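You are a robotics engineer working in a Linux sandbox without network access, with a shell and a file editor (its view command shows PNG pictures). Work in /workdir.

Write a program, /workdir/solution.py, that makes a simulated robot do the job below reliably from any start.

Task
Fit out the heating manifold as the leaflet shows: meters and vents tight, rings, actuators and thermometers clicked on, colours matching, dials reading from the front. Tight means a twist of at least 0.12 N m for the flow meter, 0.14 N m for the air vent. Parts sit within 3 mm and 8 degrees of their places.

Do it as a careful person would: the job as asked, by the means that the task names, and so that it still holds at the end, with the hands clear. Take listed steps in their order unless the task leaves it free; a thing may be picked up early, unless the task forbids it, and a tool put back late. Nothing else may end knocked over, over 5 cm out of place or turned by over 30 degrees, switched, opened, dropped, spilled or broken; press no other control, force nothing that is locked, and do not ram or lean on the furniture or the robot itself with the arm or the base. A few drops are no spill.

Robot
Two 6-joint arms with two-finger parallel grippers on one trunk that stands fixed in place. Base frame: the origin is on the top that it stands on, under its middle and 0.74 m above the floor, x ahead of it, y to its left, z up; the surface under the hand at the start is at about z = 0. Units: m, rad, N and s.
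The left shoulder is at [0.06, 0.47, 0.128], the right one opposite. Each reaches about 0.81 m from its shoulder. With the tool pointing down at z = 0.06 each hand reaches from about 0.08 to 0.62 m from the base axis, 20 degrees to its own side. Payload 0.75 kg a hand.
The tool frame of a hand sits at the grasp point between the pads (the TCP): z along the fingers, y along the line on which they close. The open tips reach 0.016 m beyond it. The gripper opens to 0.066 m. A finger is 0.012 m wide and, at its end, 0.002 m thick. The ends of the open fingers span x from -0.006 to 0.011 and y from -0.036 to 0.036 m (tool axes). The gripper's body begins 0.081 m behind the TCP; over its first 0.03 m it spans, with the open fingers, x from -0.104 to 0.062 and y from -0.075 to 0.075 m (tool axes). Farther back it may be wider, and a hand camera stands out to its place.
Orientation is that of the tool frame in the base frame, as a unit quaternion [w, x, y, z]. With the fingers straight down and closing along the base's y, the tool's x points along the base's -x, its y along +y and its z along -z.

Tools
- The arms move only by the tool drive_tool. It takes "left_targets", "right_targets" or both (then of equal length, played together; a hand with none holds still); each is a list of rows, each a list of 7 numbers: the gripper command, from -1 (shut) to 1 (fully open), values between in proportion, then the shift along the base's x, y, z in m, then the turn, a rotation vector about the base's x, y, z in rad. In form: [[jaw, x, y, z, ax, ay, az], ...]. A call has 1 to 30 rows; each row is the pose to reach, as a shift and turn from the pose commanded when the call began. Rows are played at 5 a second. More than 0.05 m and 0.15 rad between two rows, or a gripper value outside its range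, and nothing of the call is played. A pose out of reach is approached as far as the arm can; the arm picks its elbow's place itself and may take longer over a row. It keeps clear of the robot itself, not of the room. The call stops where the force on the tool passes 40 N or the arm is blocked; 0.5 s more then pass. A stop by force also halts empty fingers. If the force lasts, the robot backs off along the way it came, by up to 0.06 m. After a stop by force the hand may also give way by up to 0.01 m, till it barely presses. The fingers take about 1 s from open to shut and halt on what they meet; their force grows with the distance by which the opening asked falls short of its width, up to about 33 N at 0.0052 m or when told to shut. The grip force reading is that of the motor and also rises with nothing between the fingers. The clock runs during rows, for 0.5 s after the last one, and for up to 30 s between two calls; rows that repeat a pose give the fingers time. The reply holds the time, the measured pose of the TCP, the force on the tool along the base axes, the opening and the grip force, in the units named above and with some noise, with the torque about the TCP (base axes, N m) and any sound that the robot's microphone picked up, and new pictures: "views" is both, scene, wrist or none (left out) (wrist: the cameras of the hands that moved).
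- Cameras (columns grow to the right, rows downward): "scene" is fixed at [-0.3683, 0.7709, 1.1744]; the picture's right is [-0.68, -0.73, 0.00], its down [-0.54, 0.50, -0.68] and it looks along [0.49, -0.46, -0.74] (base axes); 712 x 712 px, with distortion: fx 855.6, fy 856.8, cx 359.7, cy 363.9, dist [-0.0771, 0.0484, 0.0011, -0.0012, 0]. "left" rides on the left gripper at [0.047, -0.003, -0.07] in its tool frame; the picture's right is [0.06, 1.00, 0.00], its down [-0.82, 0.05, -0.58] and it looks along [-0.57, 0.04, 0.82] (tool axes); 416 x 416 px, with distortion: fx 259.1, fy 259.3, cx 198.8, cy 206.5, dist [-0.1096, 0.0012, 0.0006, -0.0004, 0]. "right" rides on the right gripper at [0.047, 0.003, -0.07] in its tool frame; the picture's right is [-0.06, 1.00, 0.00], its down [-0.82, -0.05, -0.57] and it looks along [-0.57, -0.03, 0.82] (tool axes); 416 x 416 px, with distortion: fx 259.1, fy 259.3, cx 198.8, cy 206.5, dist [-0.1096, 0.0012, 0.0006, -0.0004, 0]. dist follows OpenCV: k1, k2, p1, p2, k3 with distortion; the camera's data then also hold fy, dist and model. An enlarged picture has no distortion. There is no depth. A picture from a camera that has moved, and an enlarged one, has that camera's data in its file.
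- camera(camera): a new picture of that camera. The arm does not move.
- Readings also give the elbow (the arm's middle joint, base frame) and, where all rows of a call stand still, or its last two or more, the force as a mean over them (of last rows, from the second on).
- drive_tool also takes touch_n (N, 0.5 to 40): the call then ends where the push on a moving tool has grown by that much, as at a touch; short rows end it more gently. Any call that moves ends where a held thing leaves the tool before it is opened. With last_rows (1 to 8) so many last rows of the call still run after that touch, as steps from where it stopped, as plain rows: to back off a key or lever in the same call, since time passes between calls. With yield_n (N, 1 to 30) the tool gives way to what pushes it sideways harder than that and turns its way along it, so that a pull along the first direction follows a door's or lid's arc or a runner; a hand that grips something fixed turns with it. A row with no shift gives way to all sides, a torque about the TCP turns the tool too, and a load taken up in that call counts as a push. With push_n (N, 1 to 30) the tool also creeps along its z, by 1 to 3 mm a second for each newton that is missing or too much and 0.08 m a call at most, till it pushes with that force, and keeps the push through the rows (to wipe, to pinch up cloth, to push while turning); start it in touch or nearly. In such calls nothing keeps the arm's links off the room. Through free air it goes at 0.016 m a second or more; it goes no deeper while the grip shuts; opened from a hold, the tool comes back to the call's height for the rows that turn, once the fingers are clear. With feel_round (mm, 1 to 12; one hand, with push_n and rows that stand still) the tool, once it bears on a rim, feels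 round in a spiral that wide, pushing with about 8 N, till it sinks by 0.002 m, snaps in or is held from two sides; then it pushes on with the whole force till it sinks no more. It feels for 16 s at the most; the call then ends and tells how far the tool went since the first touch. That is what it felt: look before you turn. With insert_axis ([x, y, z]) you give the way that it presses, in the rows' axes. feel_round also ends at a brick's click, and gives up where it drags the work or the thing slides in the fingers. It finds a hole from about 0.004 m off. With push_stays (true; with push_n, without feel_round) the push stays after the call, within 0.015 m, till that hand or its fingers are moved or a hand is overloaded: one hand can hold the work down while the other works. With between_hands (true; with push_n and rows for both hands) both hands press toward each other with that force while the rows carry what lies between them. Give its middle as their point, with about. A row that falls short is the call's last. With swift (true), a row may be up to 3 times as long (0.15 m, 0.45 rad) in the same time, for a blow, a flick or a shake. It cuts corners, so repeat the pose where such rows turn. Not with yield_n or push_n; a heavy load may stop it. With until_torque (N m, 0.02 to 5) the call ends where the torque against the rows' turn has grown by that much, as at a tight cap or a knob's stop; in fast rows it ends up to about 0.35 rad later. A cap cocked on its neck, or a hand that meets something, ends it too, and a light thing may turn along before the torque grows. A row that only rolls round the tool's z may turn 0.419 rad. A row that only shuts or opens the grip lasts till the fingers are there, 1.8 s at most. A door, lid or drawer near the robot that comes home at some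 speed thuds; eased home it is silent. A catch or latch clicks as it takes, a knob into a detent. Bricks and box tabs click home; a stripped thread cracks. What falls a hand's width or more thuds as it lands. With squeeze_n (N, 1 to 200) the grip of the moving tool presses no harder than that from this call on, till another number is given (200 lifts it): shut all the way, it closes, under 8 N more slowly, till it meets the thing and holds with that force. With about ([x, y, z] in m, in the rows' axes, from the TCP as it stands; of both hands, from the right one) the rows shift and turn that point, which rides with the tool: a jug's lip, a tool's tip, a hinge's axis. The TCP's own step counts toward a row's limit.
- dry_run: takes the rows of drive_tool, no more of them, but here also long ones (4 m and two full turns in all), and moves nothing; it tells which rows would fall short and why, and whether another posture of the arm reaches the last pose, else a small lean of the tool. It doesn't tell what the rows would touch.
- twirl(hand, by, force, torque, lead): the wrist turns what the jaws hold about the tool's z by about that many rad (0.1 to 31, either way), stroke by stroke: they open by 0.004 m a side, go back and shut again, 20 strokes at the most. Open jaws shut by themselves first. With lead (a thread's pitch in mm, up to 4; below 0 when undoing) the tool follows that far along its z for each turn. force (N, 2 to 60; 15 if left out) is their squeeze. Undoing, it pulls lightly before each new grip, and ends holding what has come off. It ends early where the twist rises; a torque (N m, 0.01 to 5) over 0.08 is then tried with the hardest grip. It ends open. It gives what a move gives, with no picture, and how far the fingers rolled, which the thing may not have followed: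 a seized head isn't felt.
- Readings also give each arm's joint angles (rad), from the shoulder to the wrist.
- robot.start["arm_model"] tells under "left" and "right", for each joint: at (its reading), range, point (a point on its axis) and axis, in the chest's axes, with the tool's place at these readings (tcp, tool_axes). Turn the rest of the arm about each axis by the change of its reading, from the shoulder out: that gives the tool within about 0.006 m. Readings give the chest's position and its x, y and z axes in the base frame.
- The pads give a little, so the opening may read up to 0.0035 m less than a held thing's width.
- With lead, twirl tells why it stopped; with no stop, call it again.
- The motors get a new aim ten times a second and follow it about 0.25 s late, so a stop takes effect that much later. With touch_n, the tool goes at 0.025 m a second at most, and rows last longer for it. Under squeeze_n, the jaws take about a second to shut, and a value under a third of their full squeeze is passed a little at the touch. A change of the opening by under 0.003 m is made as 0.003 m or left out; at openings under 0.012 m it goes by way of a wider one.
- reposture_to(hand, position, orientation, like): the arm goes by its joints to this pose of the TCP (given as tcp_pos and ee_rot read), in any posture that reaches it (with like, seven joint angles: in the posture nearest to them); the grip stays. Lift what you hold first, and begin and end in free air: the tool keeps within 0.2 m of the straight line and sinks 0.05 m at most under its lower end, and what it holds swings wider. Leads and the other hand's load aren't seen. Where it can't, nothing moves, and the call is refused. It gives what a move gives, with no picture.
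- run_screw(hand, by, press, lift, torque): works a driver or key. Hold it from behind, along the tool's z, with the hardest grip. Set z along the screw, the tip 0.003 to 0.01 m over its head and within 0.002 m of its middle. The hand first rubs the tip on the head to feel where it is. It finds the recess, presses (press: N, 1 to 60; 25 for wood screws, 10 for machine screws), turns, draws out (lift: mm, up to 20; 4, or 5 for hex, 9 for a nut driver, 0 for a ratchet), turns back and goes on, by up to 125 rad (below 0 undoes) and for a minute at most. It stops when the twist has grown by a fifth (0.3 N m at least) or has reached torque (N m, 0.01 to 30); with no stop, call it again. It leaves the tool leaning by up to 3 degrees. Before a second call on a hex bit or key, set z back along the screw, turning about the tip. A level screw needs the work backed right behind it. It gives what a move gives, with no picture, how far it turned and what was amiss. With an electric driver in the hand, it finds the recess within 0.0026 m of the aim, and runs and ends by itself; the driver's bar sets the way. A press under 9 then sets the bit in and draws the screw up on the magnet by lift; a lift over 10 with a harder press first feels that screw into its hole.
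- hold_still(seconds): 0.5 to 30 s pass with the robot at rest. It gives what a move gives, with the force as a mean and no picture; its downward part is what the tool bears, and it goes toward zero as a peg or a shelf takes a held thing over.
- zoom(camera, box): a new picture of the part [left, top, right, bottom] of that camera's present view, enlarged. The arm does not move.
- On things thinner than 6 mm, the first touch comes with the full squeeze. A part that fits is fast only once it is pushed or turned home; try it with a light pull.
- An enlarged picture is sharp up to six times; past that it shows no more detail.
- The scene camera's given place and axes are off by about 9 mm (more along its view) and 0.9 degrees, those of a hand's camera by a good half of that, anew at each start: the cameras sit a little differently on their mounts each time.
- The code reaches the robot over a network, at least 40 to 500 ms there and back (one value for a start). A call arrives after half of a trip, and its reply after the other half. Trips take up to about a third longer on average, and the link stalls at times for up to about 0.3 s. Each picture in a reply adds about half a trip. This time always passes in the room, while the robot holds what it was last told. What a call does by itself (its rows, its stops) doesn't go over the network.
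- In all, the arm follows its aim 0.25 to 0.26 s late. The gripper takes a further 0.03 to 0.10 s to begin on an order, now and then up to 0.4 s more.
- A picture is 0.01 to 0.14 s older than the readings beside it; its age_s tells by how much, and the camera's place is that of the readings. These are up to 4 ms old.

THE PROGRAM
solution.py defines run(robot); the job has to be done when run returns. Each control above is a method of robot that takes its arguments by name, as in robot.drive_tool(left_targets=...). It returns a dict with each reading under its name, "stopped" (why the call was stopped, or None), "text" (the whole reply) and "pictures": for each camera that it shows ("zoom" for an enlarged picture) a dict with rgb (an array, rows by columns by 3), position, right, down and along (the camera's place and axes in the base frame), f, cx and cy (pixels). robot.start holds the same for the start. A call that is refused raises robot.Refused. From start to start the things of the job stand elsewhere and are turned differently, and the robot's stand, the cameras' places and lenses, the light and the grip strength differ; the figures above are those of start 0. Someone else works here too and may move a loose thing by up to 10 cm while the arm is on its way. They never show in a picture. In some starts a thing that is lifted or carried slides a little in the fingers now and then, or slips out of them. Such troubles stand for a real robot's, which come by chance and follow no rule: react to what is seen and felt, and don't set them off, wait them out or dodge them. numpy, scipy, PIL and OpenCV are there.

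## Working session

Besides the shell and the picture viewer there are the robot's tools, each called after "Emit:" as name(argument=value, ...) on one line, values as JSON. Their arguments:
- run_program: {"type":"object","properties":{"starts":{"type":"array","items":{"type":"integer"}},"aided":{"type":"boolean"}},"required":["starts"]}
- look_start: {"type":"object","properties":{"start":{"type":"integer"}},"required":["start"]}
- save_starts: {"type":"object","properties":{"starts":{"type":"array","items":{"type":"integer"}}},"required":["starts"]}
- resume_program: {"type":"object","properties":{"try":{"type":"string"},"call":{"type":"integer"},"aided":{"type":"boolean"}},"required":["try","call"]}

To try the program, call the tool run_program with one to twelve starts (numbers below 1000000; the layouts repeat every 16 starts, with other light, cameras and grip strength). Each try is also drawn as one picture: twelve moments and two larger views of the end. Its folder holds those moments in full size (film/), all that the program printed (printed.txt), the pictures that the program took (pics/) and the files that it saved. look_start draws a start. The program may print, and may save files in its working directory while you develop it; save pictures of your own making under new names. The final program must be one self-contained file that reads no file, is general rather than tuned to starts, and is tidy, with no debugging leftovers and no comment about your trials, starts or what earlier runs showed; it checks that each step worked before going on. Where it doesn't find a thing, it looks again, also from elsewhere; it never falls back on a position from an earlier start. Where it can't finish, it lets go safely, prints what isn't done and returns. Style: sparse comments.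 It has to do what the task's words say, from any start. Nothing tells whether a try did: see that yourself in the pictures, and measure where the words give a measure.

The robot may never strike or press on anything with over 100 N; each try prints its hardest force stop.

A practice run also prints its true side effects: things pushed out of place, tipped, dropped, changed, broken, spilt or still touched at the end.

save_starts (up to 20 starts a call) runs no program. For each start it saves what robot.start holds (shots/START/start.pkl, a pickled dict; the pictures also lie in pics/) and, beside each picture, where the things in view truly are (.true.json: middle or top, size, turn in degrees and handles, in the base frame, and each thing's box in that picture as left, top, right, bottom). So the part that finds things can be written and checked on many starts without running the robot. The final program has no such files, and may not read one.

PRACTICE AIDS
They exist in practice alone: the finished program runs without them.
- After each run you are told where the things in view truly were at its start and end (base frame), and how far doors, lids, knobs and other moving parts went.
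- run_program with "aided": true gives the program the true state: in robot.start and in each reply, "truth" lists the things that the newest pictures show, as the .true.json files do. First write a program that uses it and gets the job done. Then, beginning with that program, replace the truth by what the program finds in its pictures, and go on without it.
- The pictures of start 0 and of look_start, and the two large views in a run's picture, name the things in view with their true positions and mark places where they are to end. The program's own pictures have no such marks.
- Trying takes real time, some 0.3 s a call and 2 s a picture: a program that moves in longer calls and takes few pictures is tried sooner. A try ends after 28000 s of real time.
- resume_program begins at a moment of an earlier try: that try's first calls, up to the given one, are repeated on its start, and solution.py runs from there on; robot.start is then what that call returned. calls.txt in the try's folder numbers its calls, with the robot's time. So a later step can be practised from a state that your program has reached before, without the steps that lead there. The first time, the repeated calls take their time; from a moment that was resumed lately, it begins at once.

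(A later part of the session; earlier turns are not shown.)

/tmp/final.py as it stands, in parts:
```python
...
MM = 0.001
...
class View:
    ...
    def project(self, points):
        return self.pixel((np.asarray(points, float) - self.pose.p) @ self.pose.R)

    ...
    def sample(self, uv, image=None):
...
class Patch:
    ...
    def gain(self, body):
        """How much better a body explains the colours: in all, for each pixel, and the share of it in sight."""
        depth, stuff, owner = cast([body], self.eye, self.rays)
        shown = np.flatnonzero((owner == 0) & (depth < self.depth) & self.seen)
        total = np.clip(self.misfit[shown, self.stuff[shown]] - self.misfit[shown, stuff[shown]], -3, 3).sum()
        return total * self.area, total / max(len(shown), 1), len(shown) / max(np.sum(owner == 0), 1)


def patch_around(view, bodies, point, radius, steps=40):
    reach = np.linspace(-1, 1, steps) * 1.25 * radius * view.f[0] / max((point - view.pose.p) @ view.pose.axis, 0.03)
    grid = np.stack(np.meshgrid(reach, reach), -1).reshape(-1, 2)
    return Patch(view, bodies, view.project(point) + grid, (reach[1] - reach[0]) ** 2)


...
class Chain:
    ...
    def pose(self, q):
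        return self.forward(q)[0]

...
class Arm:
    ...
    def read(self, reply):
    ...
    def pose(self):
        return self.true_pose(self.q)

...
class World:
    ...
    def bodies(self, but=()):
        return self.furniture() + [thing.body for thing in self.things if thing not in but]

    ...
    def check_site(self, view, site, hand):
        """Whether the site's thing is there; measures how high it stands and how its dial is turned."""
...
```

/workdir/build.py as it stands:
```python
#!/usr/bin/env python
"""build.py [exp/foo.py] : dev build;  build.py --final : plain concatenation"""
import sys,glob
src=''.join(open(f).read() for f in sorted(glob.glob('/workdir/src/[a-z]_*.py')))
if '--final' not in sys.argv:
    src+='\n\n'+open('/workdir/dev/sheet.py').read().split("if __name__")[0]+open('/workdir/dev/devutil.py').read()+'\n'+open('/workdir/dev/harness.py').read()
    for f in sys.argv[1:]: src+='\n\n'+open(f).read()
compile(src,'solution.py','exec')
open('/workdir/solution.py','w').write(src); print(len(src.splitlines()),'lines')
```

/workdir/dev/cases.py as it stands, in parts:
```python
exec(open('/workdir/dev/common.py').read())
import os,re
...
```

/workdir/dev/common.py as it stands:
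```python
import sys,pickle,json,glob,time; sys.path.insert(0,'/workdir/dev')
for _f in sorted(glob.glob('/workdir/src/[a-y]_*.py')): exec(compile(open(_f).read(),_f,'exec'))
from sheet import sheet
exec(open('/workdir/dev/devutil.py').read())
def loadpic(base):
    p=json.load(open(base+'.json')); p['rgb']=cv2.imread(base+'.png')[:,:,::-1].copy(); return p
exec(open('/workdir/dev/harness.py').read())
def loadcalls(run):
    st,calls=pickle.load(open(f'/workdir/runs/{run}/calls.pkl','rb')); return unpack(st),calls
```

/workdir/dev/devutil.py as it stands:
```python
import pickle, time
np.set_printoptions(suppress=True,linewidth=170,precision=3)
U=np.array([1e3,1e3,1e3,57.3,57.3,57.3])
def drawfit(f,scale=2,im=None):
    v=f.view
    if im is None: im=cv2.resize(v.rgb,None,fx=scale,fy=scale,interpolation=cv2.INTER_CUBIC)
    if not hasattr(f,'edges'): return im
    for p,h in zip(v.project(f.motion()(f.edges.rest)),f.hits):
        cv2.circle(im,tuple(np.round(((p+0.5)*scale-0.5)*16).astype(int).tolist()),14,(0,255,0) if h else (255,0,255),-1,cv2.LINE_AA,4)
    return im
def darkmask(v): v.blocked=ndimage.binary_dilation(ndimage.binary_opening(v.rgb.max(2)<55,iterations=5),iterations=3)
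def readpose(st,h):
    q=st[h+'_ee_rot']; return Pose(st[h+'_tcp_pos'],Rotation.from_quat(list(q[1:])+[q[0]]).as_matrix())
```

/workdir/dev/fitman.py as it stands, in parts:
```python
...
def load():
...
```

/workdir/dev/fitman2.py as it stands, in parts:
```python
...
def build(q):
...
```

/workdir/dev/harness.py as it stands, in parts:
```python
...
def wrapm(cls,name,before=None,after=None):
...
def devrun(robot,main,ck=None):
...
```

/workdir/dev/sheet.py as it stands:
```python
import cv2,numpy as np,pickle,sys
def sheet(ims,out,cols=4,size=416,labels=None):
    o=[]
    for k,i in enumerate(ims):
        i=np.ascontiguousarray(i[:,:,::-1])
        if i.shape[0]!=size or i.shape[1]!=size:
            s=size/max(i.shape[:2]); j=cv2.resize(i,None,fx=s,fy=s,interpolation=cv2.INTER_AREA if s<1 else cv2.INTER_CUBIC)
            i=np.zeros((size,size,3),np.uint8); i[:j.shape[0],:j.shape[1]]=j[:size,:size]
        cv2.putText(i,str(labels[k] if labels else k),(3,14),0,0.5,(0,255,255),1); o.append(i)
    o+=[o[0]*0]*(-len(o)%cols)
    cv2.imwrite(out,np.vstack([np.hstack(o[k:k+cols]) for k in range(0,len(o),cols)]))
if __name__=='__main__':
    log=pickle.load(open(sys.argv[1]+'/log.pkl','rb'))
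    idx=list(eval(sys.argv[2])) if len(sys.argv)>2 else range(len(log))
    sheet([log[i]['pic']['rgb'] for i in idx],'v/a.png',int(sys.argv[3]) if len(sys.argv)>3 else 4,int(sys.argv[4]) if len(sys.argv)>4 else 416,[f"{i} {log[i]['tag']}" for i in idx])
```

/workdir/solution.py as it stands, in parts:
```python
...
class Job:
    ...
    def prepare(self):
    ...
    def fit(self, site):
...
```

```bash
cd /workdir && cat src/c_models.py | cut -c1-200 | head -150; sed -n 1,259p src/a_geom.py | grep -n "class View" -A75; ls -d runs/*/v | sed 's/_start.*//' | sort | uniq -c; df -h /workdir | tail -1; nproc
```

```text
# ---------------------------------------------------------------- the things (sizes in mm)

ROW = 42.5
STATIONS = (82.5, 27.5, -27.5, -82.5)
WELL_Y, VENT_Y = 140, -138
PITCH = 2 * MM
ROOMS = ("yellow", "green", "orange", "purple")


def manifold_solids(rooms=ROOMS):
    """Origin on the table between the bars; x towards the supply bar, y towards the ball valves."""
    solids = [box("plate", -97.5, 77.5, -179.8, 210.2, 0, 4)]
    for y, colour in zip(STATIONS, rooms):
        solids += [
            box(colour, -94.3, -76.6, y - 22.9, y + 22.9, 4, 4.2),
            Lathe("brass", [(12.1, 58), (12.1, 69.3), (11.3, 70.1), (0, 70.1)], (ROW, y)),
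            prism("brass", polygon(16.3, 6, (-ROW, y)), 58, 61),
            Lathe("brass", [(12.9, 61), (12.9, 72.3), (11.4, 73.8), (5, 73.8), (5, 78), (1.5, 79),
                            (1.5, 84), (0, 84)], (-ROW, y))]
        solids += [prism("brass", polygon(10.2, 6, (x, y)), 8.5, 25) for x in (-ROW, ROW)]
    for x, colour in ((-ROW, "blue"), (ROW, "red")):
        section = [(x + a * u, 41.5 + b * v) for a in (-1, 1) for b in (-1, 1)
                   for u, v in ((17.5, 14.5), (15.5, 16.5))]
        solids += [
            prism("steel", section, -159, 164, False, (0, 2, 1)),
            Lathe("brass", [(11.4, 58), (11.4, 69.2), (10.6, 70), (0, 70)], (x, VENT_Y)),
            Lathe("brass", [(8.6, 58), (8.6, 81.8), (8, 82.4), (0, 82.4)], (x, WELL_Y)),
            box(colour, x - 19.3, x + 19.3, 181.6, 192.9, 65.5, 70.9),
            prism("brass", polygon(14.2, 6, (x, 42.3)), -167.7, -159, order=(0, 2, 1)),
            prism("brass", polygon(14.6, 8, (x, 42.3)), 164, 204.8, order=(0, 2, 1))]
        solids += [box("black", x - 19.3, x + 19.3, y - 7, y + 7, 4, 25) for y in (-111.2, 113)]
    return solids


TRAY = [box("tray", -55, 55, -105, 105, 0, 28)]
TRAY_TOP = 28 * MM
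SLOTS = [np.array([x, 53 * (k - 1.5), 0]) * MM for x in (-30, 30) for k in range(4)]
EASEL = [prism("plate", [(0, 2), (3, 1), (151, 257), (148, 258)], -213, 213, order=(0, 2, 1)),
         box("plate", 0, 192, -213, 213, 0, 2)]
EASEL_BULK = [prism("black", [(-3, 0), (148, 260), (195, 0)], -215, 215, False, (0, 2, 1))]
TRUNK = [prism("black", polygon(56, 12), 0, 90, False), prism("black", polygon(30, 8), 90, 900, False)]
ARM_BASE = [prism("black", polygon(108, 8, phase=np.pi / 8), 0, 14, False),
            prism("black", polygon(68, 12), 14, 175, False)]


class Kind:
    """A sort of part, upright on its origin.

    grip is the height of the fingertips and width their distance. Its marks are the stuffs by which it is
    spotted, with their heights. stem is how deep it stands in the tray, and tilts are the ways in which
    it can rest on the table. rim, entered and seat are the heights of its origin on the manifold where it
    meets its place, where it stops sliding in, and where it ends. A push fit is pressed with the fingers
    at the distance press.
    """

    def __init__(self, name, solids, count, marks, tilts, height, grip, width, rim, entered, seat, stem=0, press=0):
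        self.name, self.solids, self.count, self.tilts = name, solids, count, np.radians(tilts)
        self.marks = [(STUFF.index(stuff), z * MM) for stuff, z in marks.items()]
        self.height, self.grip, self.width = height * MM, grip * MM, width * MM
        self.rim, self.entered, self.seat = rim * MM, entered * MM, seat * MM
        self.stem, self.press = stem * MM, press * MM
        self.threaded, self.dial = bool(stem and not press), bool(stem and press)
        self.corners = np.concatenate([solid.corners for solid in solids])
        self.radius = np.hypot(self.height, self.width) / 2
        self.side = self.tilts[self.tilts > 0][0]
        self.top = self.corners[np.hypot(*self.corners[:, :2].T) > self.press / 2, 2].max()

    def resting(self, R, level=0.0):
        """The height of its origin when it rests on a level, turned that way."""
        return level - (self.corners @ R[2]).min()


def hoop(outer, inner, bore, radius, low, high):
    return [Lathe(outer, [(bore, low), (radius, low), (radius, high), (bore, high)]),
            Lathe(inner, [(bore, high), (bore, low)])]


METER = Kind("flow meter", [
    Lathe("bronze", [(0, 0), (7.5, 0), (7.5, 10)]),
    Lathe("black", [(7.5, 10), (12.3, 10), (12.3, 23.8), (7.05, 23.8)]),
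    Lathe("glass", [(7.05, 23.8), (7.05, 62), (5, 64), (0, 64)])],
    4, {"black": 19}, (0, 94), height=64, grip=14, width=25, rim=70, entered=66, seat=60, stem=10)
VENT = Kind("air vent", [
    Lathe("bronze", [(0, 0), (7, 0), (7, 10), (11.3, 10), (11.3, 15.4), (13.6, 15.9), (13.9, 49.5), (13.3, 50.5),
                     (4.1, 50.5)]),
    Lathe("black", [(4.1, 50.5), (4.1, 58), (0, 58)])],
    2, {"bronze": 36}, (0, 90), height=58, grip=30, width=28, rim=70, entered=64, seat=60, stem=10)
COLLAR = Kind("lock collar", hoop("red", "wine", 7.8, 12.2, 0.7, 11.5),
              4, {"red": 8}, (0, 90), height=12, grip=3, width=25, rim=124, entered=84, seat=84)
RING = Kind("adapter ring", hoop("grey", "black", 13.7, 17.6, 0.7, 11),
            4, {"grey": 9}, (0, 90), height=12, grip=3, width=35, rim=74, entered=64, seat=62, press=29)
ACTUATORS = {colour: Kind(colour + " actuator", [
    Lathe("white", [(7, 8), (18.5, 8), (18.5, 0), (21, 0), (21, 42)]), Lathe("grey", [(7, 8), (0, 8)]),
    Lathe(colour, [(21, 42), (21, 46.6), (17.5, 50), (8, 50)]), Lathe("white", [(8, 50), (8, 51.6), (0, 51.6)])],
    1, {colour: 47, "white": 14}, (0, 90, 180), height=52, grip=28, width=42, rim=74, entered=68, seat=66, press=24)
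    for colour in ROOMS}
THERMOMETERS = {colour: Kind(colour + " thermometer", [
    Lathe("steel", [(0, 0), (3, 0), (3, 21)]), Lathe("dial", [(17.3, 33.8), (0, 33.8)]),
    Lathe(colour, [(3, 21), (19.4, 21), (19.4, 32.8), (18.4, 33.8), (17.3, 33.8)])],
    1, {colour: 28}, (52, 90, 180), height=34, grip=24, width=39, rim=82.4, entered=74, seat=61.4, stem=21, press=32)
    for colour in ("red", "blue")}
KINDS = [METER, VENT, COLLAR, RING, *ACTUATORS.values(), *THERMOMETERS.values()]


def dial_print():
    """The print on a dial at ten pixels to the mm, with the top of its scale up."""
    def at(radius, degrees):
        return np.round(180 + 10 * radius * (rot(EZ * np.radians(degrees)) @ -EY)[:2]).astype(int)

    face, font = np.zeros((360, 360), np.uint8), cv2.FONT_HERSHEY_SIMPLEX
    for degrees in range(-120, 121, 15):
        cv2.line(face, at(14.3 if degrees % 60 else 13.2, degrees), at(16.3, degrees), 255, 4)
    for text, degrees, size in [(str(40 + d // 3), d, 1.4) for d in range(-120, 121, 60)] + [("'C", 180, 2.2)]:
        width, height = cv2.getTextSize(text, font, size, 1)[0]
        cv2.putText(face, text, at(9.5, degrees) + (-width // 2, height // 2), font, size, 255, int(3 * size))
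    cv2.line(face, at(0, 0), at(15, -60), 255, 7)
    return cv2.GaussianBlur(face.astype(np.float32), (0, 0), 4)


DIAL_PRINT = dial_print()


def finger_solids(side):
    """One finger in the tool's axes, measured from its tip's inner face."""
    tip = [(8.7, 0, 16.9), (-1.5, 0, 16.8), (-27.4, 7.15, -55), (18.5, 6.4, -36), (18.9, 24.5, -36),
           (-20.6, 24.5, -36)]
    knuckle = [(x, y, z) for y in (5, 34) for x, z in ((19, -35), (27, -42), (31, -54), (31, -75), (-30, -75),
                                                        (-29, -55))]
    return [Hull("black", np.array(tip) * (1, side, 1)), Hull("black", np.array(knuckle) * (1, side, 1), False)]


TIP = 16.5 * MM
FINGERS = {side: finger_solids(side) for side in (-1, 1)}
FINGER_SKIN = np.concatenate([skin(solid, spacing * MM) for solid, spacing in zip(
    FINGERS[1] + [box("black", -4, 10.5, 0, 3, 8, 16.5)], (9, 12, 6))])
PALM_SKIN = np.concatenate([skin(box("black", -104, 62, -75, 75, -86, -81), 13 * MM),
                            skin(box("black", -104, 62, -75, 75, -150, -110), 45 * MM),
                            skin(box("black", 30, 62, -20, 20, -81, -62), 14 * MM)])


def hand_skin(opening):
    finger = FINGER_SKIN + EY * opening / 2
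    return np.r_[finger, finger * (1, -1, 1), PALM_SKIN]
78:class View:
79-    """A picture with its lens and the pose of its camera."""
80-
81-    def __init__(self, picture):
82-        u, _, v = np.linalg.svd(np.array([picture[k] for k in ("right", "down", "along")], float).T)
83-        self.given = self.pose = Pose(picture["position"], u @ v)
84-        self.f = np.array([picture["f"], picture.get("fy", picture["f"])], float)
85-        self.c = np.array([picture["cx"], picture["cy"]], float)
86-        self.dist = np.array(picture.get("dist", [0] * 5), float)
87-        self.rgb = np.asarray(picture["rgb"])
88-        self.image = self.rgb.astype(np.float32)
89-        self.smooth = cv2.GaussianBlur(self.image, (0, 0), 0.7)
90-        self.size = np.array(self.rgb.shape[1::-1])
91-        self.blocked = np.zeros(self.rgb.shape[:2], bool)
92-        # Set for a hand's pictures: the arm's joint angles, and the colour casts that its camera has shown.
93-        self.q = self.casts = None
94-
95-    def pixel(self, local):
96-        depth = np.maximum(local[..., 2], 1e-4)
97-        x, y = local[..., 0] / depth, local[..., 1] / depth
98-        r = np.minimum(x * x + y * y, 2.5)
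99-        k1, k2, p1, p2, k3 = self.dist
100-        g = 1 + r * (k1 + r * (k2 + r * k3))
101-        return np.stack([x * g + 2 * p1 * x * y + p2 * (r + 2 * x * x),
102-                         y * g + p1 * (r + 2 * y * y) + 2 * p2 * x * y], -1) * self.f + self.c
103-
104-    def project(self, points):
105-        return self.pixel((np.asarray(points, float) - self.pose.p) @ self.pose.R)
106-
107-    def rays(self, uv):
108-        uv = np.asarray(uv, float)
109-        local = np.concatenate([(uv - self.c) / self.f, np.ones(uv.shape[:-1] + (1,))], -1)
110-        for _ in range(12 if self.dist.any() else 0):
111-            local[..., :2] += 1.15 * (uv - self.pixel(local)) / self.f
112-        return local @ self.pose.R.T / np.linalg.norm(local, axis=-1, keepdims=True)
113-
114-    def on_level(self, uv, z):
115-        d = self.rays(uv)
116-        return self.pose.p + d * ((z - self.pose.p[2]) / np.minimum(d[..., 2], -1e-3))[..., None]
117-
118-    def inside(self, uv, margin=0):
119-        return np.all((uv >= margin) & (uv <= self.size - 1 - margin), -1)
120-
121-    def free(self, uv, margin=2):
122-        ij = np.clip(np.round(uv).astype(int), 0, self.size - 1)
123-        return self.inside(uv, margin) & ~self.blocked[ij[..., 1], ij[..., 0]]
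124-
125-    def sample(self, uv, image=None):
126-        image = self.image if image is None else image
127-        flat = uv.reshape(-1, 2)
128-        at = [flat[:, 1], flat[:, 0]]
129-        planes = [ndimage.map_coordinates(image[..., k], at, order=1, mode="nearest")
130-                  for k in range(image.shape[2])]
131-        return np.stack(planes, -1).reshape(uv.shape[:-1] + (-1,))
132-
133-
134-# ---------------------------------------------------------------- solids
135-
136-class Lathe:
137-    """A turned solid; its profile is a chain of (radius, height) in mm."""
138-
139-    def __init__(self, stuff, profile, at=(0, 0)):
140-        self.stuff = STUFF.index(stuff)
141-        self.profile = np.array(profile, float) * MM
142-        self.at = np.array([at[0], at[1], 0]) * MM
143-        low, high = self.profile[:, 1].min(), self.profile[:, 1].max()
144-        self.middle = self.at + EZ * (low + high) / 2
145-        self.girth, self.half = self.profile[:, 0].max(), (high - low) / 2
146-        self.radius = np.hypot(self.girth, self.half)
147-        self.corners = np.array([(*xy, z) for r, z in self.profile for xy in polygon(r, 8, self.at[:2])])
148-
149-    def distance(self, points):
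150-        off = points - self.middle
151-        return np.maximum(np.hypot(off[:, 0], off[:, 1]) - self.girth, np.abs(off[:, 2]) - self.half)
152-
153-    def cast(self, eye, d):
      1 runs/019
      6 runs/020
      2 runs/021
      4 runs/025
      1 runs/026
     12 runs/027
     12 runs/029
     12 runs/034
      8 runs/037
     12 runs/038
     12 runs/039
      8 runs/040
     12 runs/047
     12 runs/048
      1 runs/052
      3 runs/053
      1 runs/056
      1 runs/057
/dev/vda        252G   16G   66G  20% /
2
```

```bash
cd /workdir
cat > exp/vents.py <<'EOF'
def main(job):
    job.prepare()
    for site in job.world.sites[:8]:
        job.fit(site)
def run(robot): devrun(robot,main)
EOF
python build.py exp/vents.py; cat dev/t_col.py | head -40; ls runs/048_start*/v/*s.pkl | wc -l; ls runs/047_start*/v/*s.pkl | wc -l
```

```text
2392 lines
exec(open('/workdir/dev/cases.py').read())
import json
np.set_printoptions(precision=1,suppress=True,linewidth=200)
LAST=[]
wrapm(Fit,'refine',None,lambda r,f,*a,**k: LAST.append(f))
def pic(job,n):
    f=glob.glob(f'/workdir/runs/055_start6000/pics/{n:03d}_*.png')[0]
    p=json.load(open(f[:-4]+'.json')); p['rgb']=cv2.imread(f)[...,::-1].copy(); v=View(p)
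    a=job.arms[f.endswith('right.png')]
    a.reading=v.given*a.mount.inv(); v.q=a.q=a.chain.inverse(a.reading)[0]; v.pose=a.camera_model(v.q)[0]; v.casts=a.casts
    return a,v
if __name__=='__main__' and len(sys.argv)==1:
    ims=[]
    for n,wd in ((836,37),(843,49),(850,66),(871,23.4),(887,23.4),(907,23.4)):
        job=load('/workdir/runs/056_start6000/ck_789.pkl'); w=job.world; site=w.sites[6]
        a,v=pic(job,n); a.width=wd*MM
        ok=a.sight(v,w.bodies()+a.fingers(),[0],focus=site.pose.p+EZ*0.015); print(n,'sight',ok,LAST[-1].count,mm(a.local))
        th=site.thing; hand=a.fingers()
        if wd<30: hand+=[(COLLAR.solids,a.pose*load('/workdir/runs/056_start6000/ck_774.pkl').arms[0].hold)]
        for z in (83.5,85,87):
            th.pose=Pose([*site.pose.p[:2],z*MM]); r=w.check_site(v,site,hand); f=LAST[-1]
            print('  from',z,r,mm(th.pose.p[2]),f.count,round(f.share,2),'sigma z',mm(np.sqrt(f.covariance[2,2])*0.003))
            if z==83.5: im=drawfit(f,3); c=(v.project(th.middle)*3).astype(int); ims.append(np.pad(im,((200,200),(200,200),(0,0)))[c[1]:c[1]+400,c[0]:c[0]+400])
        th.pose=Pose([*site.pose.p[:2],0.084]); others=w.bodies([th])+hand
        print('  gain',np.round(patch_around(v,others,th.middle,COLLAR.radius+.004).gain(th.body),2),'judge',w.judge(v,others,th) is not None,[(f.count,round(f.share,2)) for f in LAST[-2:]])
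    cv2.imwrite('/workdir/v/a.png',np.vstack([np.hstack(ims[:3]),np.hstack(ims[3:])])[...,::-1])
600
604
```

Emit:
run_program(starts=[8039,8022])

```text
start 8039: the program ran to its end; ended at 1330 s after 1014 calls; force stops 0; side effects: none; picture: runs/060_start8039/film.png
truly, at the start (base frame, m): lock collar middle [0.141, 0.104, 0.006], turned 6.0 degrees; lock collar middle [0.557, 0.39, 0.006], turned 94.0 degrees; lock collar middle [0.52, 0.313, 0.006], turned 45.0 degrees; lock collar middle [0.182, -0.088, 0.006], turned 168.0 degrees; flow meter middle [0.399, 0.386, 0.05], turned -101.0 degrees; valve adapter ring middle [0.204, -0.288, 0.006], turned -122.0 degrees; yellow actuator middle [0.223, -0.454, 0.026], turned -86.0 degrees; flow meter middle [0.389, 0.334, 0.05], turned -101.0 degrees; valve adapter ring middle [0.099, -0.321, 0.006], turned -64.0 degrees; green actuator middle [0.402, -0.285, 0.026], turned -79.0 degrees; flow meter middle [0.379, 0.282, 0.05], turned -101.0 degrees; valve adapter ring middle [0.278, -0.268, 0.006], turned -76.0 degrees; orange actuator middle [0.307, -0.411, 0.026], turned -79.0 degrees; flow meter middle [0.369, 0.23, 0.05], turned -101.0 degrees; valve adapter ring middle [0.29, -0.348, 0.006], turned -89.0 degrees; purple actuator middle [0.473, -0.323, 0.026], turned -80.0 degrees
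truly, at the end (base frame, m): lock collar middle [0.355, -0.063, 0.09], turned 105.0 degrees; lock collar middle [0.557, 0.39, 0.006], turned 94.0 degrees; lock collar middle [0.52, 0.313, 0.006], turned 45.0 degrees; lock collar middle [0.356, -0.117, 0.09], turned -164.0 degrees; flow meter middle [0.355, 0.048, 0.092], turned 170.0 degrees; valve adapter ring middle [0.204, -0.288, 0.006], turned -122.0 degrees; yellow actuator middle [0.223, -0.454, 0.026], turned -86.0 degrees; flow meter middle [0.355, -0.007, 0.092], turned -116.0 degrees; valve adapter ring middle [0.099, -0.321, 0.006], turned -64.0 degrees; green actuator middle [0.402, -0.285, 0.026], turned -79.0 degrees; flow meter middle [0.355, -0.062, 0.092], turned 64.0 degrees; valve adapter ring middle [0.278, -0.268, 0.006], turned -76.0 degrees; orange actuator middle [0.307, -0.411, 0.026], turned -79.0 degrees; flow meter middle [0.355, -0.117, 0.092], turned -85.0 degrees; valve adapter ring middle [0.29, -0.348, 0.006], turned -89.0 degrees; purple actuator middle [0.473, -0.323, 0.026], turned -80.0 degrees
calls 1014 pics 214 sim 1329s real 1082s cpu 128s mishaps 9

start 8022: the program ran to its end; ended at 951 s after 769 calls; force stops 0; side effects: none; picture: runs/060_start8022/film.png
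truly, at the start (base frame, m): lock collar middle [0.413, 0.526, 0.006], turned 43.0 degrees; lock collar middle [0.431, 0.633, 0.006], turned 39.0 degrees; lock collar middle [0.12, 0.589, 0.006], turned -148.0 degrees; lock collar middle [0.164, 0.779, 0.006], turned 89.0 degrees; flow meter middle [0.268, 0.643, 0.05], turned -81.0 degrees; valve adapter ring middle [0.118, 0.016, 0.006], turned -108.0 degrees; yellow actuator middle [0.092, -0.162, 0.026], turned -122.0 degrees; flow meter middle [0.276, 0.59, 0.05], turned -81.0 degrees; valve adapter ring middle [0.171, -0.133, 0.006], turned 26.0 degrees; green actuator middle [0.441, -0.009, 0.026], turned -118.0 degrees; flow meter middle [0.283, 0.538, 0.05], turned -81.0 degrees; valve adapter ring middle [0.195, -0.029, 0.006], turned -93.0 degrees; orange actuator middle [0.199, -0.213, 0.021], turned 81.0 degrees; flow meter middle [0.291, 0.485, 0.05], turned -81.0 degrees; valve adapter ring middle [0.246, -0.085, 0.006], turned -76.0 degrees; purple actuator middle [0.402, -0.107, 0.026], turned -94.0 degrees
truly, at the end (base frame, m): lock collar middle [0.305, 0.133, 0.09], turned 58.0 degrees; lock collar middle [0.431, 0.633, 0.006], turned 39.0 degrees; lock collar middle [0.305, 0.188, 0.09], turned 58.0 degrees; lock collar middle [0.164, 0.779, 0.006], turned 89.0 degrees; flow meter middle [0.305, 0.298, 0.092], turned 143.0 degrees; valve adapter ring middle [0.118, 0.016, 0.006], turned -108.0 degrees; yellow actuator middle [0.092, -0.162, 0.026], turned -122.0 degrees; flow meter middle [0.305, 0.243, 0.092], turned -157.0 degrees; valve adapter ring middle [0.171, -0.133, 0.006], turned 26.0 degrees; green actuator middle [0.441, -0.009, 0.026], turned -118.0 degrees; flow meter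 middle [0.305, 0.188, 0.092], turned 83.0 degrees; valve adapter ring middle [0.195, -0.029, 0.006], turned -93.0 degrees; orange actuator middle [0.199, -0.213, 0.021], turned 81.0 degrees; flow meter middle [0.305, 0.133, 0.092], turned 22.0 degrees; valve adapter ring middle [0.246, -0.085, 0.006], turned -76.0 degrees; air vent middle [0.22, 0.077, 0.089], turned -97.0 degrees
calls 769 pics 147 sim 951s real 783s cpu 82s mishaps 0
```

```bash
cd /workdir && cp old/final_058.py solution.py && grep -nE "=====|site |PRINT|done|DONE|twists" runs/060_start8039/log.txt | cut -c1-170 | sed -n '/supply bar/,$p' | head -110
```

```text
225:[576 776s] ===== air vent on the supply bar real 611
253:[619 839s]    site True 64.3 117/0.89 
255:[622 844s]    site False 64.3 76/0.53 
256:[625 847s]    site False 64.3 26/0.24 
258:[625 847s] PRINT Trying again after: the air vent on the supply bar is not in its place
266:[634 862s]    site False 64.1 73/0.48 
267:[637 865s]    site False 64.1 22/0.20 
269:[637 865s] PRINT Trying again after: the air vent on the supply bar is not in its place
277:[646 881s]    site False 64.0 74/0.48 
278:[649 884s]    site False 64.0 22/0.20 
280:[649 884s] PRINT Trying again after: the air vent on the supply bar is not in its place
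288:[659 899s]    site False 64.0 84/0.53 
289:[662 902s]    site False 64.0 26/0.23 
291:[662 902s] PRINT Trying again after: the air vent on the supply bar is not in its place
299:[671 918s]    site False 64.0 73/0.48 
300:[674 920s]    site False 64.0 24/0.23 
302:[674 920s] PRINT Trying again after: the air vent on the supply bar is not in its place
310:[683 936s]    site False 64.1 74/0.48 
311:[686 938s]    site False 64.1 25/0.22 
313:[686 938s] PRINT Trying again after: the air vent on the supply bar is not in its place
321:[695 954s]    site False 64.1 70/0.46 
322:[698 956s]    site False 64.1 25/0.23 
324:[698 956s] PRINT Trying again after: the air vent on the supply bar is not in its place
332:[706 971s]    site False 64.1 75/0.48 
333:[709 974s]    site False 64.1 26/0.24 
335:[709 974s] PRINT Trying again after: the air vent on the supply bar is not in its place
343:[718 989s]    site True 64.0 85/0.57 
348:[738 1010s]    twists (13) (16) 14 12 12 13 9 11 13 13 9 12 12 14 14 z 110.9
349:[741 1013s]    site True 62.9 176/0.83 
354:[759 1032s]    twists 15 12 12 10 10 13 12 11 14 11 12 15 13 z 109.4
355:[762 1035s]    site True 61.4 175/0.82 
360:[789 1062s]    twists 10 10 11 10 13 (15) (15) (14) (16) (15) (12) (17) (16) (15) (8) (14) (12) (10) (11) (13) (12) z 108.7
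361:[792 1065s]    site True 60.4 162/0.78 
366:[813 1086s]    twists (12) (12) (12) (13) (8) (12) (11) (13) (10) (12) (10) (16) (28) (32) (33) (46) z 108.3
367:[816 1087s]    site True 58.3 121/0.75 
368:[816 1087s] done air vent on the supply bar
369:[816 1087s] ===== air vent on the return bar real 879
397:[858 1152s]    site True 63.1 122/0.82 
399:[862 1159s]    site True 63.2 122/0.80 
404:[880 1178s]    twists 10 10 10 14 11 15 13 13 17 13 12 11 8 z 109.8
405:[883 1181s]    site True 63.3 168/0.79 
410:[901 1200s]    twists 12 15 13 11 10 9 11 12 12 14 16 15 11 z 110.9
411:[904 1203s]    site True 61.8 162/0.79 
416:[928 1226s]    twists 14 16 14 13 9 12 15 15 (14) (17) (16) (18) (17) (10) (11) (16) (13) (15) z 108.2
417:[931 1229s]    site True 61.1 167/0.78 
422:[950 1248s]    twists 11 12 12 (16) (10) (9) (8) (10) (14) (19) (30) (35) (44) z 109.3
423:[953 1250s]    site True 59.0 139/0.82 
424:[953 1250s] done air vent on the return bar
425:[953 1250s] ===== lock collar for purple real 1013
443:[980 1282s]    site True 84.3 85/0.87 
445:[980 1282s] done lock collar for purple
446:[980 1282s] ===== lock collar for orange real 1043
453:[984 1288s] PRINT Trying again after: the lock collar is not where it was seen
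473:[1014 1329s]    site True 81.6 45/0.90 
475:[1014 1329s] done lock collar for orange
```

```bash
cd /workdir && cat dev/cases.py | head -30; cat dev/devutil.py | head -40; cat > dev/t_vent.py <<'EOF'
exec(open('/workdir/dev/common.py').read())
LAST=[]
wrapm(Fit,'refine',None,lambda r,f,*a,**k: LAST.append(f))
ims=[]
for n in (619,622,625,634,637,718,741,762):
    w,v,hand,k=load(f'/workdir/runs/060_start8039/v/{n}s.pkl'); site=w.sites[k]
    r=w.check_site(v,site,hand); f=LAST[-1]; th=site.thing
    g=patch_around(v,w.bodies([th])+hand,th.middle,th.kind.radius).gain(th.body)
    top=v.sample(v.project(th.pose(np.array([[9*np.cos(a),9*np.sin(a),50.5] for a in np.arange(8)*np.pi/4])*MM)))
    print(n,r,f.count,round(f.share,2),'gain',round(g[1],2),'top',top.mean(0).round(),top.max(0).round(),'cast',np.exp(np.median(v.casts,0)).round(2))
    im=drawfit(f,3); c=(v.project(th.middle)*3).astype(int); ims.append(np.pad(im,((200,200),(200,200),(0,0)))[c[1]:c[1]+400,c[0]:c[0]+400])
cv2.imwrite('/workdir/v/a.png',np.vstack([np.hstack(ims[:4]),np.hstack(ims[4:])])[...,::-1])
EOF
python dev/t_vent.py
```

```text
exec(open('/workdir/dev/common.py').read())
import os,re
Arm.permits=lambda a,tool,op: a.cramp(tool)<0.0
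def fixw(w):
    for s in w.sites: s.__dict__.setdefault("stops",[])
    w.__dict__.setdefault('shunned',[]); w.shunned=[]; w.letdowns=[]; w.__dict__.setdefault('lost',{k:([w.last_seen[k]] if k in w.__dict__.get('last_seen',{}) else []) for k in KINDS}); return w
def cks(r): return sorted(int(f.split('_')[-1][:-4]) for f in glob.glob(f'/workdir/runs/{r}/ck_*.pkl'))
def stuck(pat):
    """(run, call, job, site, thing) for each first 'cannot be taken' of a thing that had been found"""
    for f in sorted(glob.glob(f'/workdir/runs/{pat}*/log.txt')):
        r=f.split('/')[-2]; L=open(f).read().split('\n'); seen=[]
        for i,l in enumerate(L):
            if 'can be taken' not in l or ' lose ' not in L[i-1]: continue
            m=re.search(r'\[(\d+) .*lose (.*?)@\[(.*?)\] tilt (\d+)',L[i-1]); p=np.array(m[3].split(),float)/1000
            if any(norm(p-q)<0.015 for q in seen): continue
            seen.append(p); n=int(m[1])
            job=load(f'/workdir/runs/{r}/ck_{max(c for c in cks(r) if c<=n)}.pkl')
            w=job.world
            if not any(norm(t.pose.p-p)<0.004 for t in w.things):
                c=max(c for c in (int(os.path.basename(g)[:-4]) for g in glob.glob(f'/workdir/runs/{r}/v/*[0-9].pkl')) if c<=n)
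                w,view,hand=load(f'/workdir/runs/{r}/v/{c}.pkl'); w.survey(view,hand); job.world=w
            t=min(w.things,key=lambda t:norm(t.pose.p-p))
            if norm(t.pose.p-p)>0.004: print('??',r,n); continue
            yield r,n,job,next(s for s in fixw(w).sites if s.kind is t.kind and not s.done),t
def topview(job,t,size=330,span=0.36):
    w=job.world; eye=t.middle+EZ*3; g=(np.arange(size)/size-0.5)*span
    pts=np.stack(np.meshgrid(-g,-g,indexing='ij'),-1).reshape(-1,2); d=np.c_[pts,np.full(len(pts),-3.0)]; d/=np.linalg.norm(d,axis=1)[:,None]
    depth,stuff,own=cast(w.bodies()+w.robot,eye,d)
    im=np.array([c[1] for c in COLOURS.values()],np.uint8)[stuff].reshape(size,size,3).copy()
    cv2.circle(im,(size//2,size//2),int(0.045/span*size),(0,255,0),1); return im
import pickle, time
np.set_printoptions(suppress=True,linewidth=170,precision=3)
U=np.array([1e3,1e3,1e3,57.3,57.3,57.3])
def drawfit(f,scale=2,im=None):
    v=f.view
    if im is None: im=cv2.resize(v.rgb,None,fx=scale,fy=scale,interpolation=cv2.INTER_CUBIC)
    if not hasattr(f,'edges'): return im
    for p,h in zip(v.project(f.motion()(f.edges.rest)),f.hits):
        cv2.circle(im,tuple(np.round(((p+0.5)*scale-0.5)*16).astype(int).tolist()),14,(0,255,0) if h else (255,0,255),-1,cv2.LINE_AA,4)
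    return im
def darkmask(v): v.blocked=ndimage.binary_dilation(ndimage.binary_opening(v.rgb.max(2)<55,iterations=5),iterations=3)
def readpose(st,h):
    q=st[h+'_ee_rot']; return Pose(st[h+'_tcp_pos'],Rotation.from_quat(list(q[1:])+[q[0]]).as_matrix())
619 True 117 0.89 gain 1.67 top [122.  85.  28.] [145. 104.  38.] cast [0.78 0.75 0.74]
622 False 76 0.53 gain 0.6 top [247. 222. 131.] [255. 254. 190.] cast [0.78 0.75 0.74]
625 False 26 0.24 gain -1.09 top [254. 249. 180.] [255. 255. 253.] cast [0.78 0.75 0.74]
634 False 73 0.48 gain 0.57 top [248. 226. 132.] [255. 254. 199.] cast [0.78 0.75 0.74]
637 False 22 0.2 gain -1.56 top [255. 255. 196.] [255. 255. 255.] cast [0.78 0.75 0.74]
718 True 85 0.57 gain 0.72 top [242. 217. 125.] [255. 254. 190.] cast [0.78 0.75 0.74]
741 True 176 0.83 gain 2.04 top [98. 70. 27.] [188. 146.  62.] cast [0.78 0.75 0.74]
762 True 175 0.82 gain 1.96 top [105.  76.  29.] [207. 163.  70.] cast [0.78 0.75 0.74]
```

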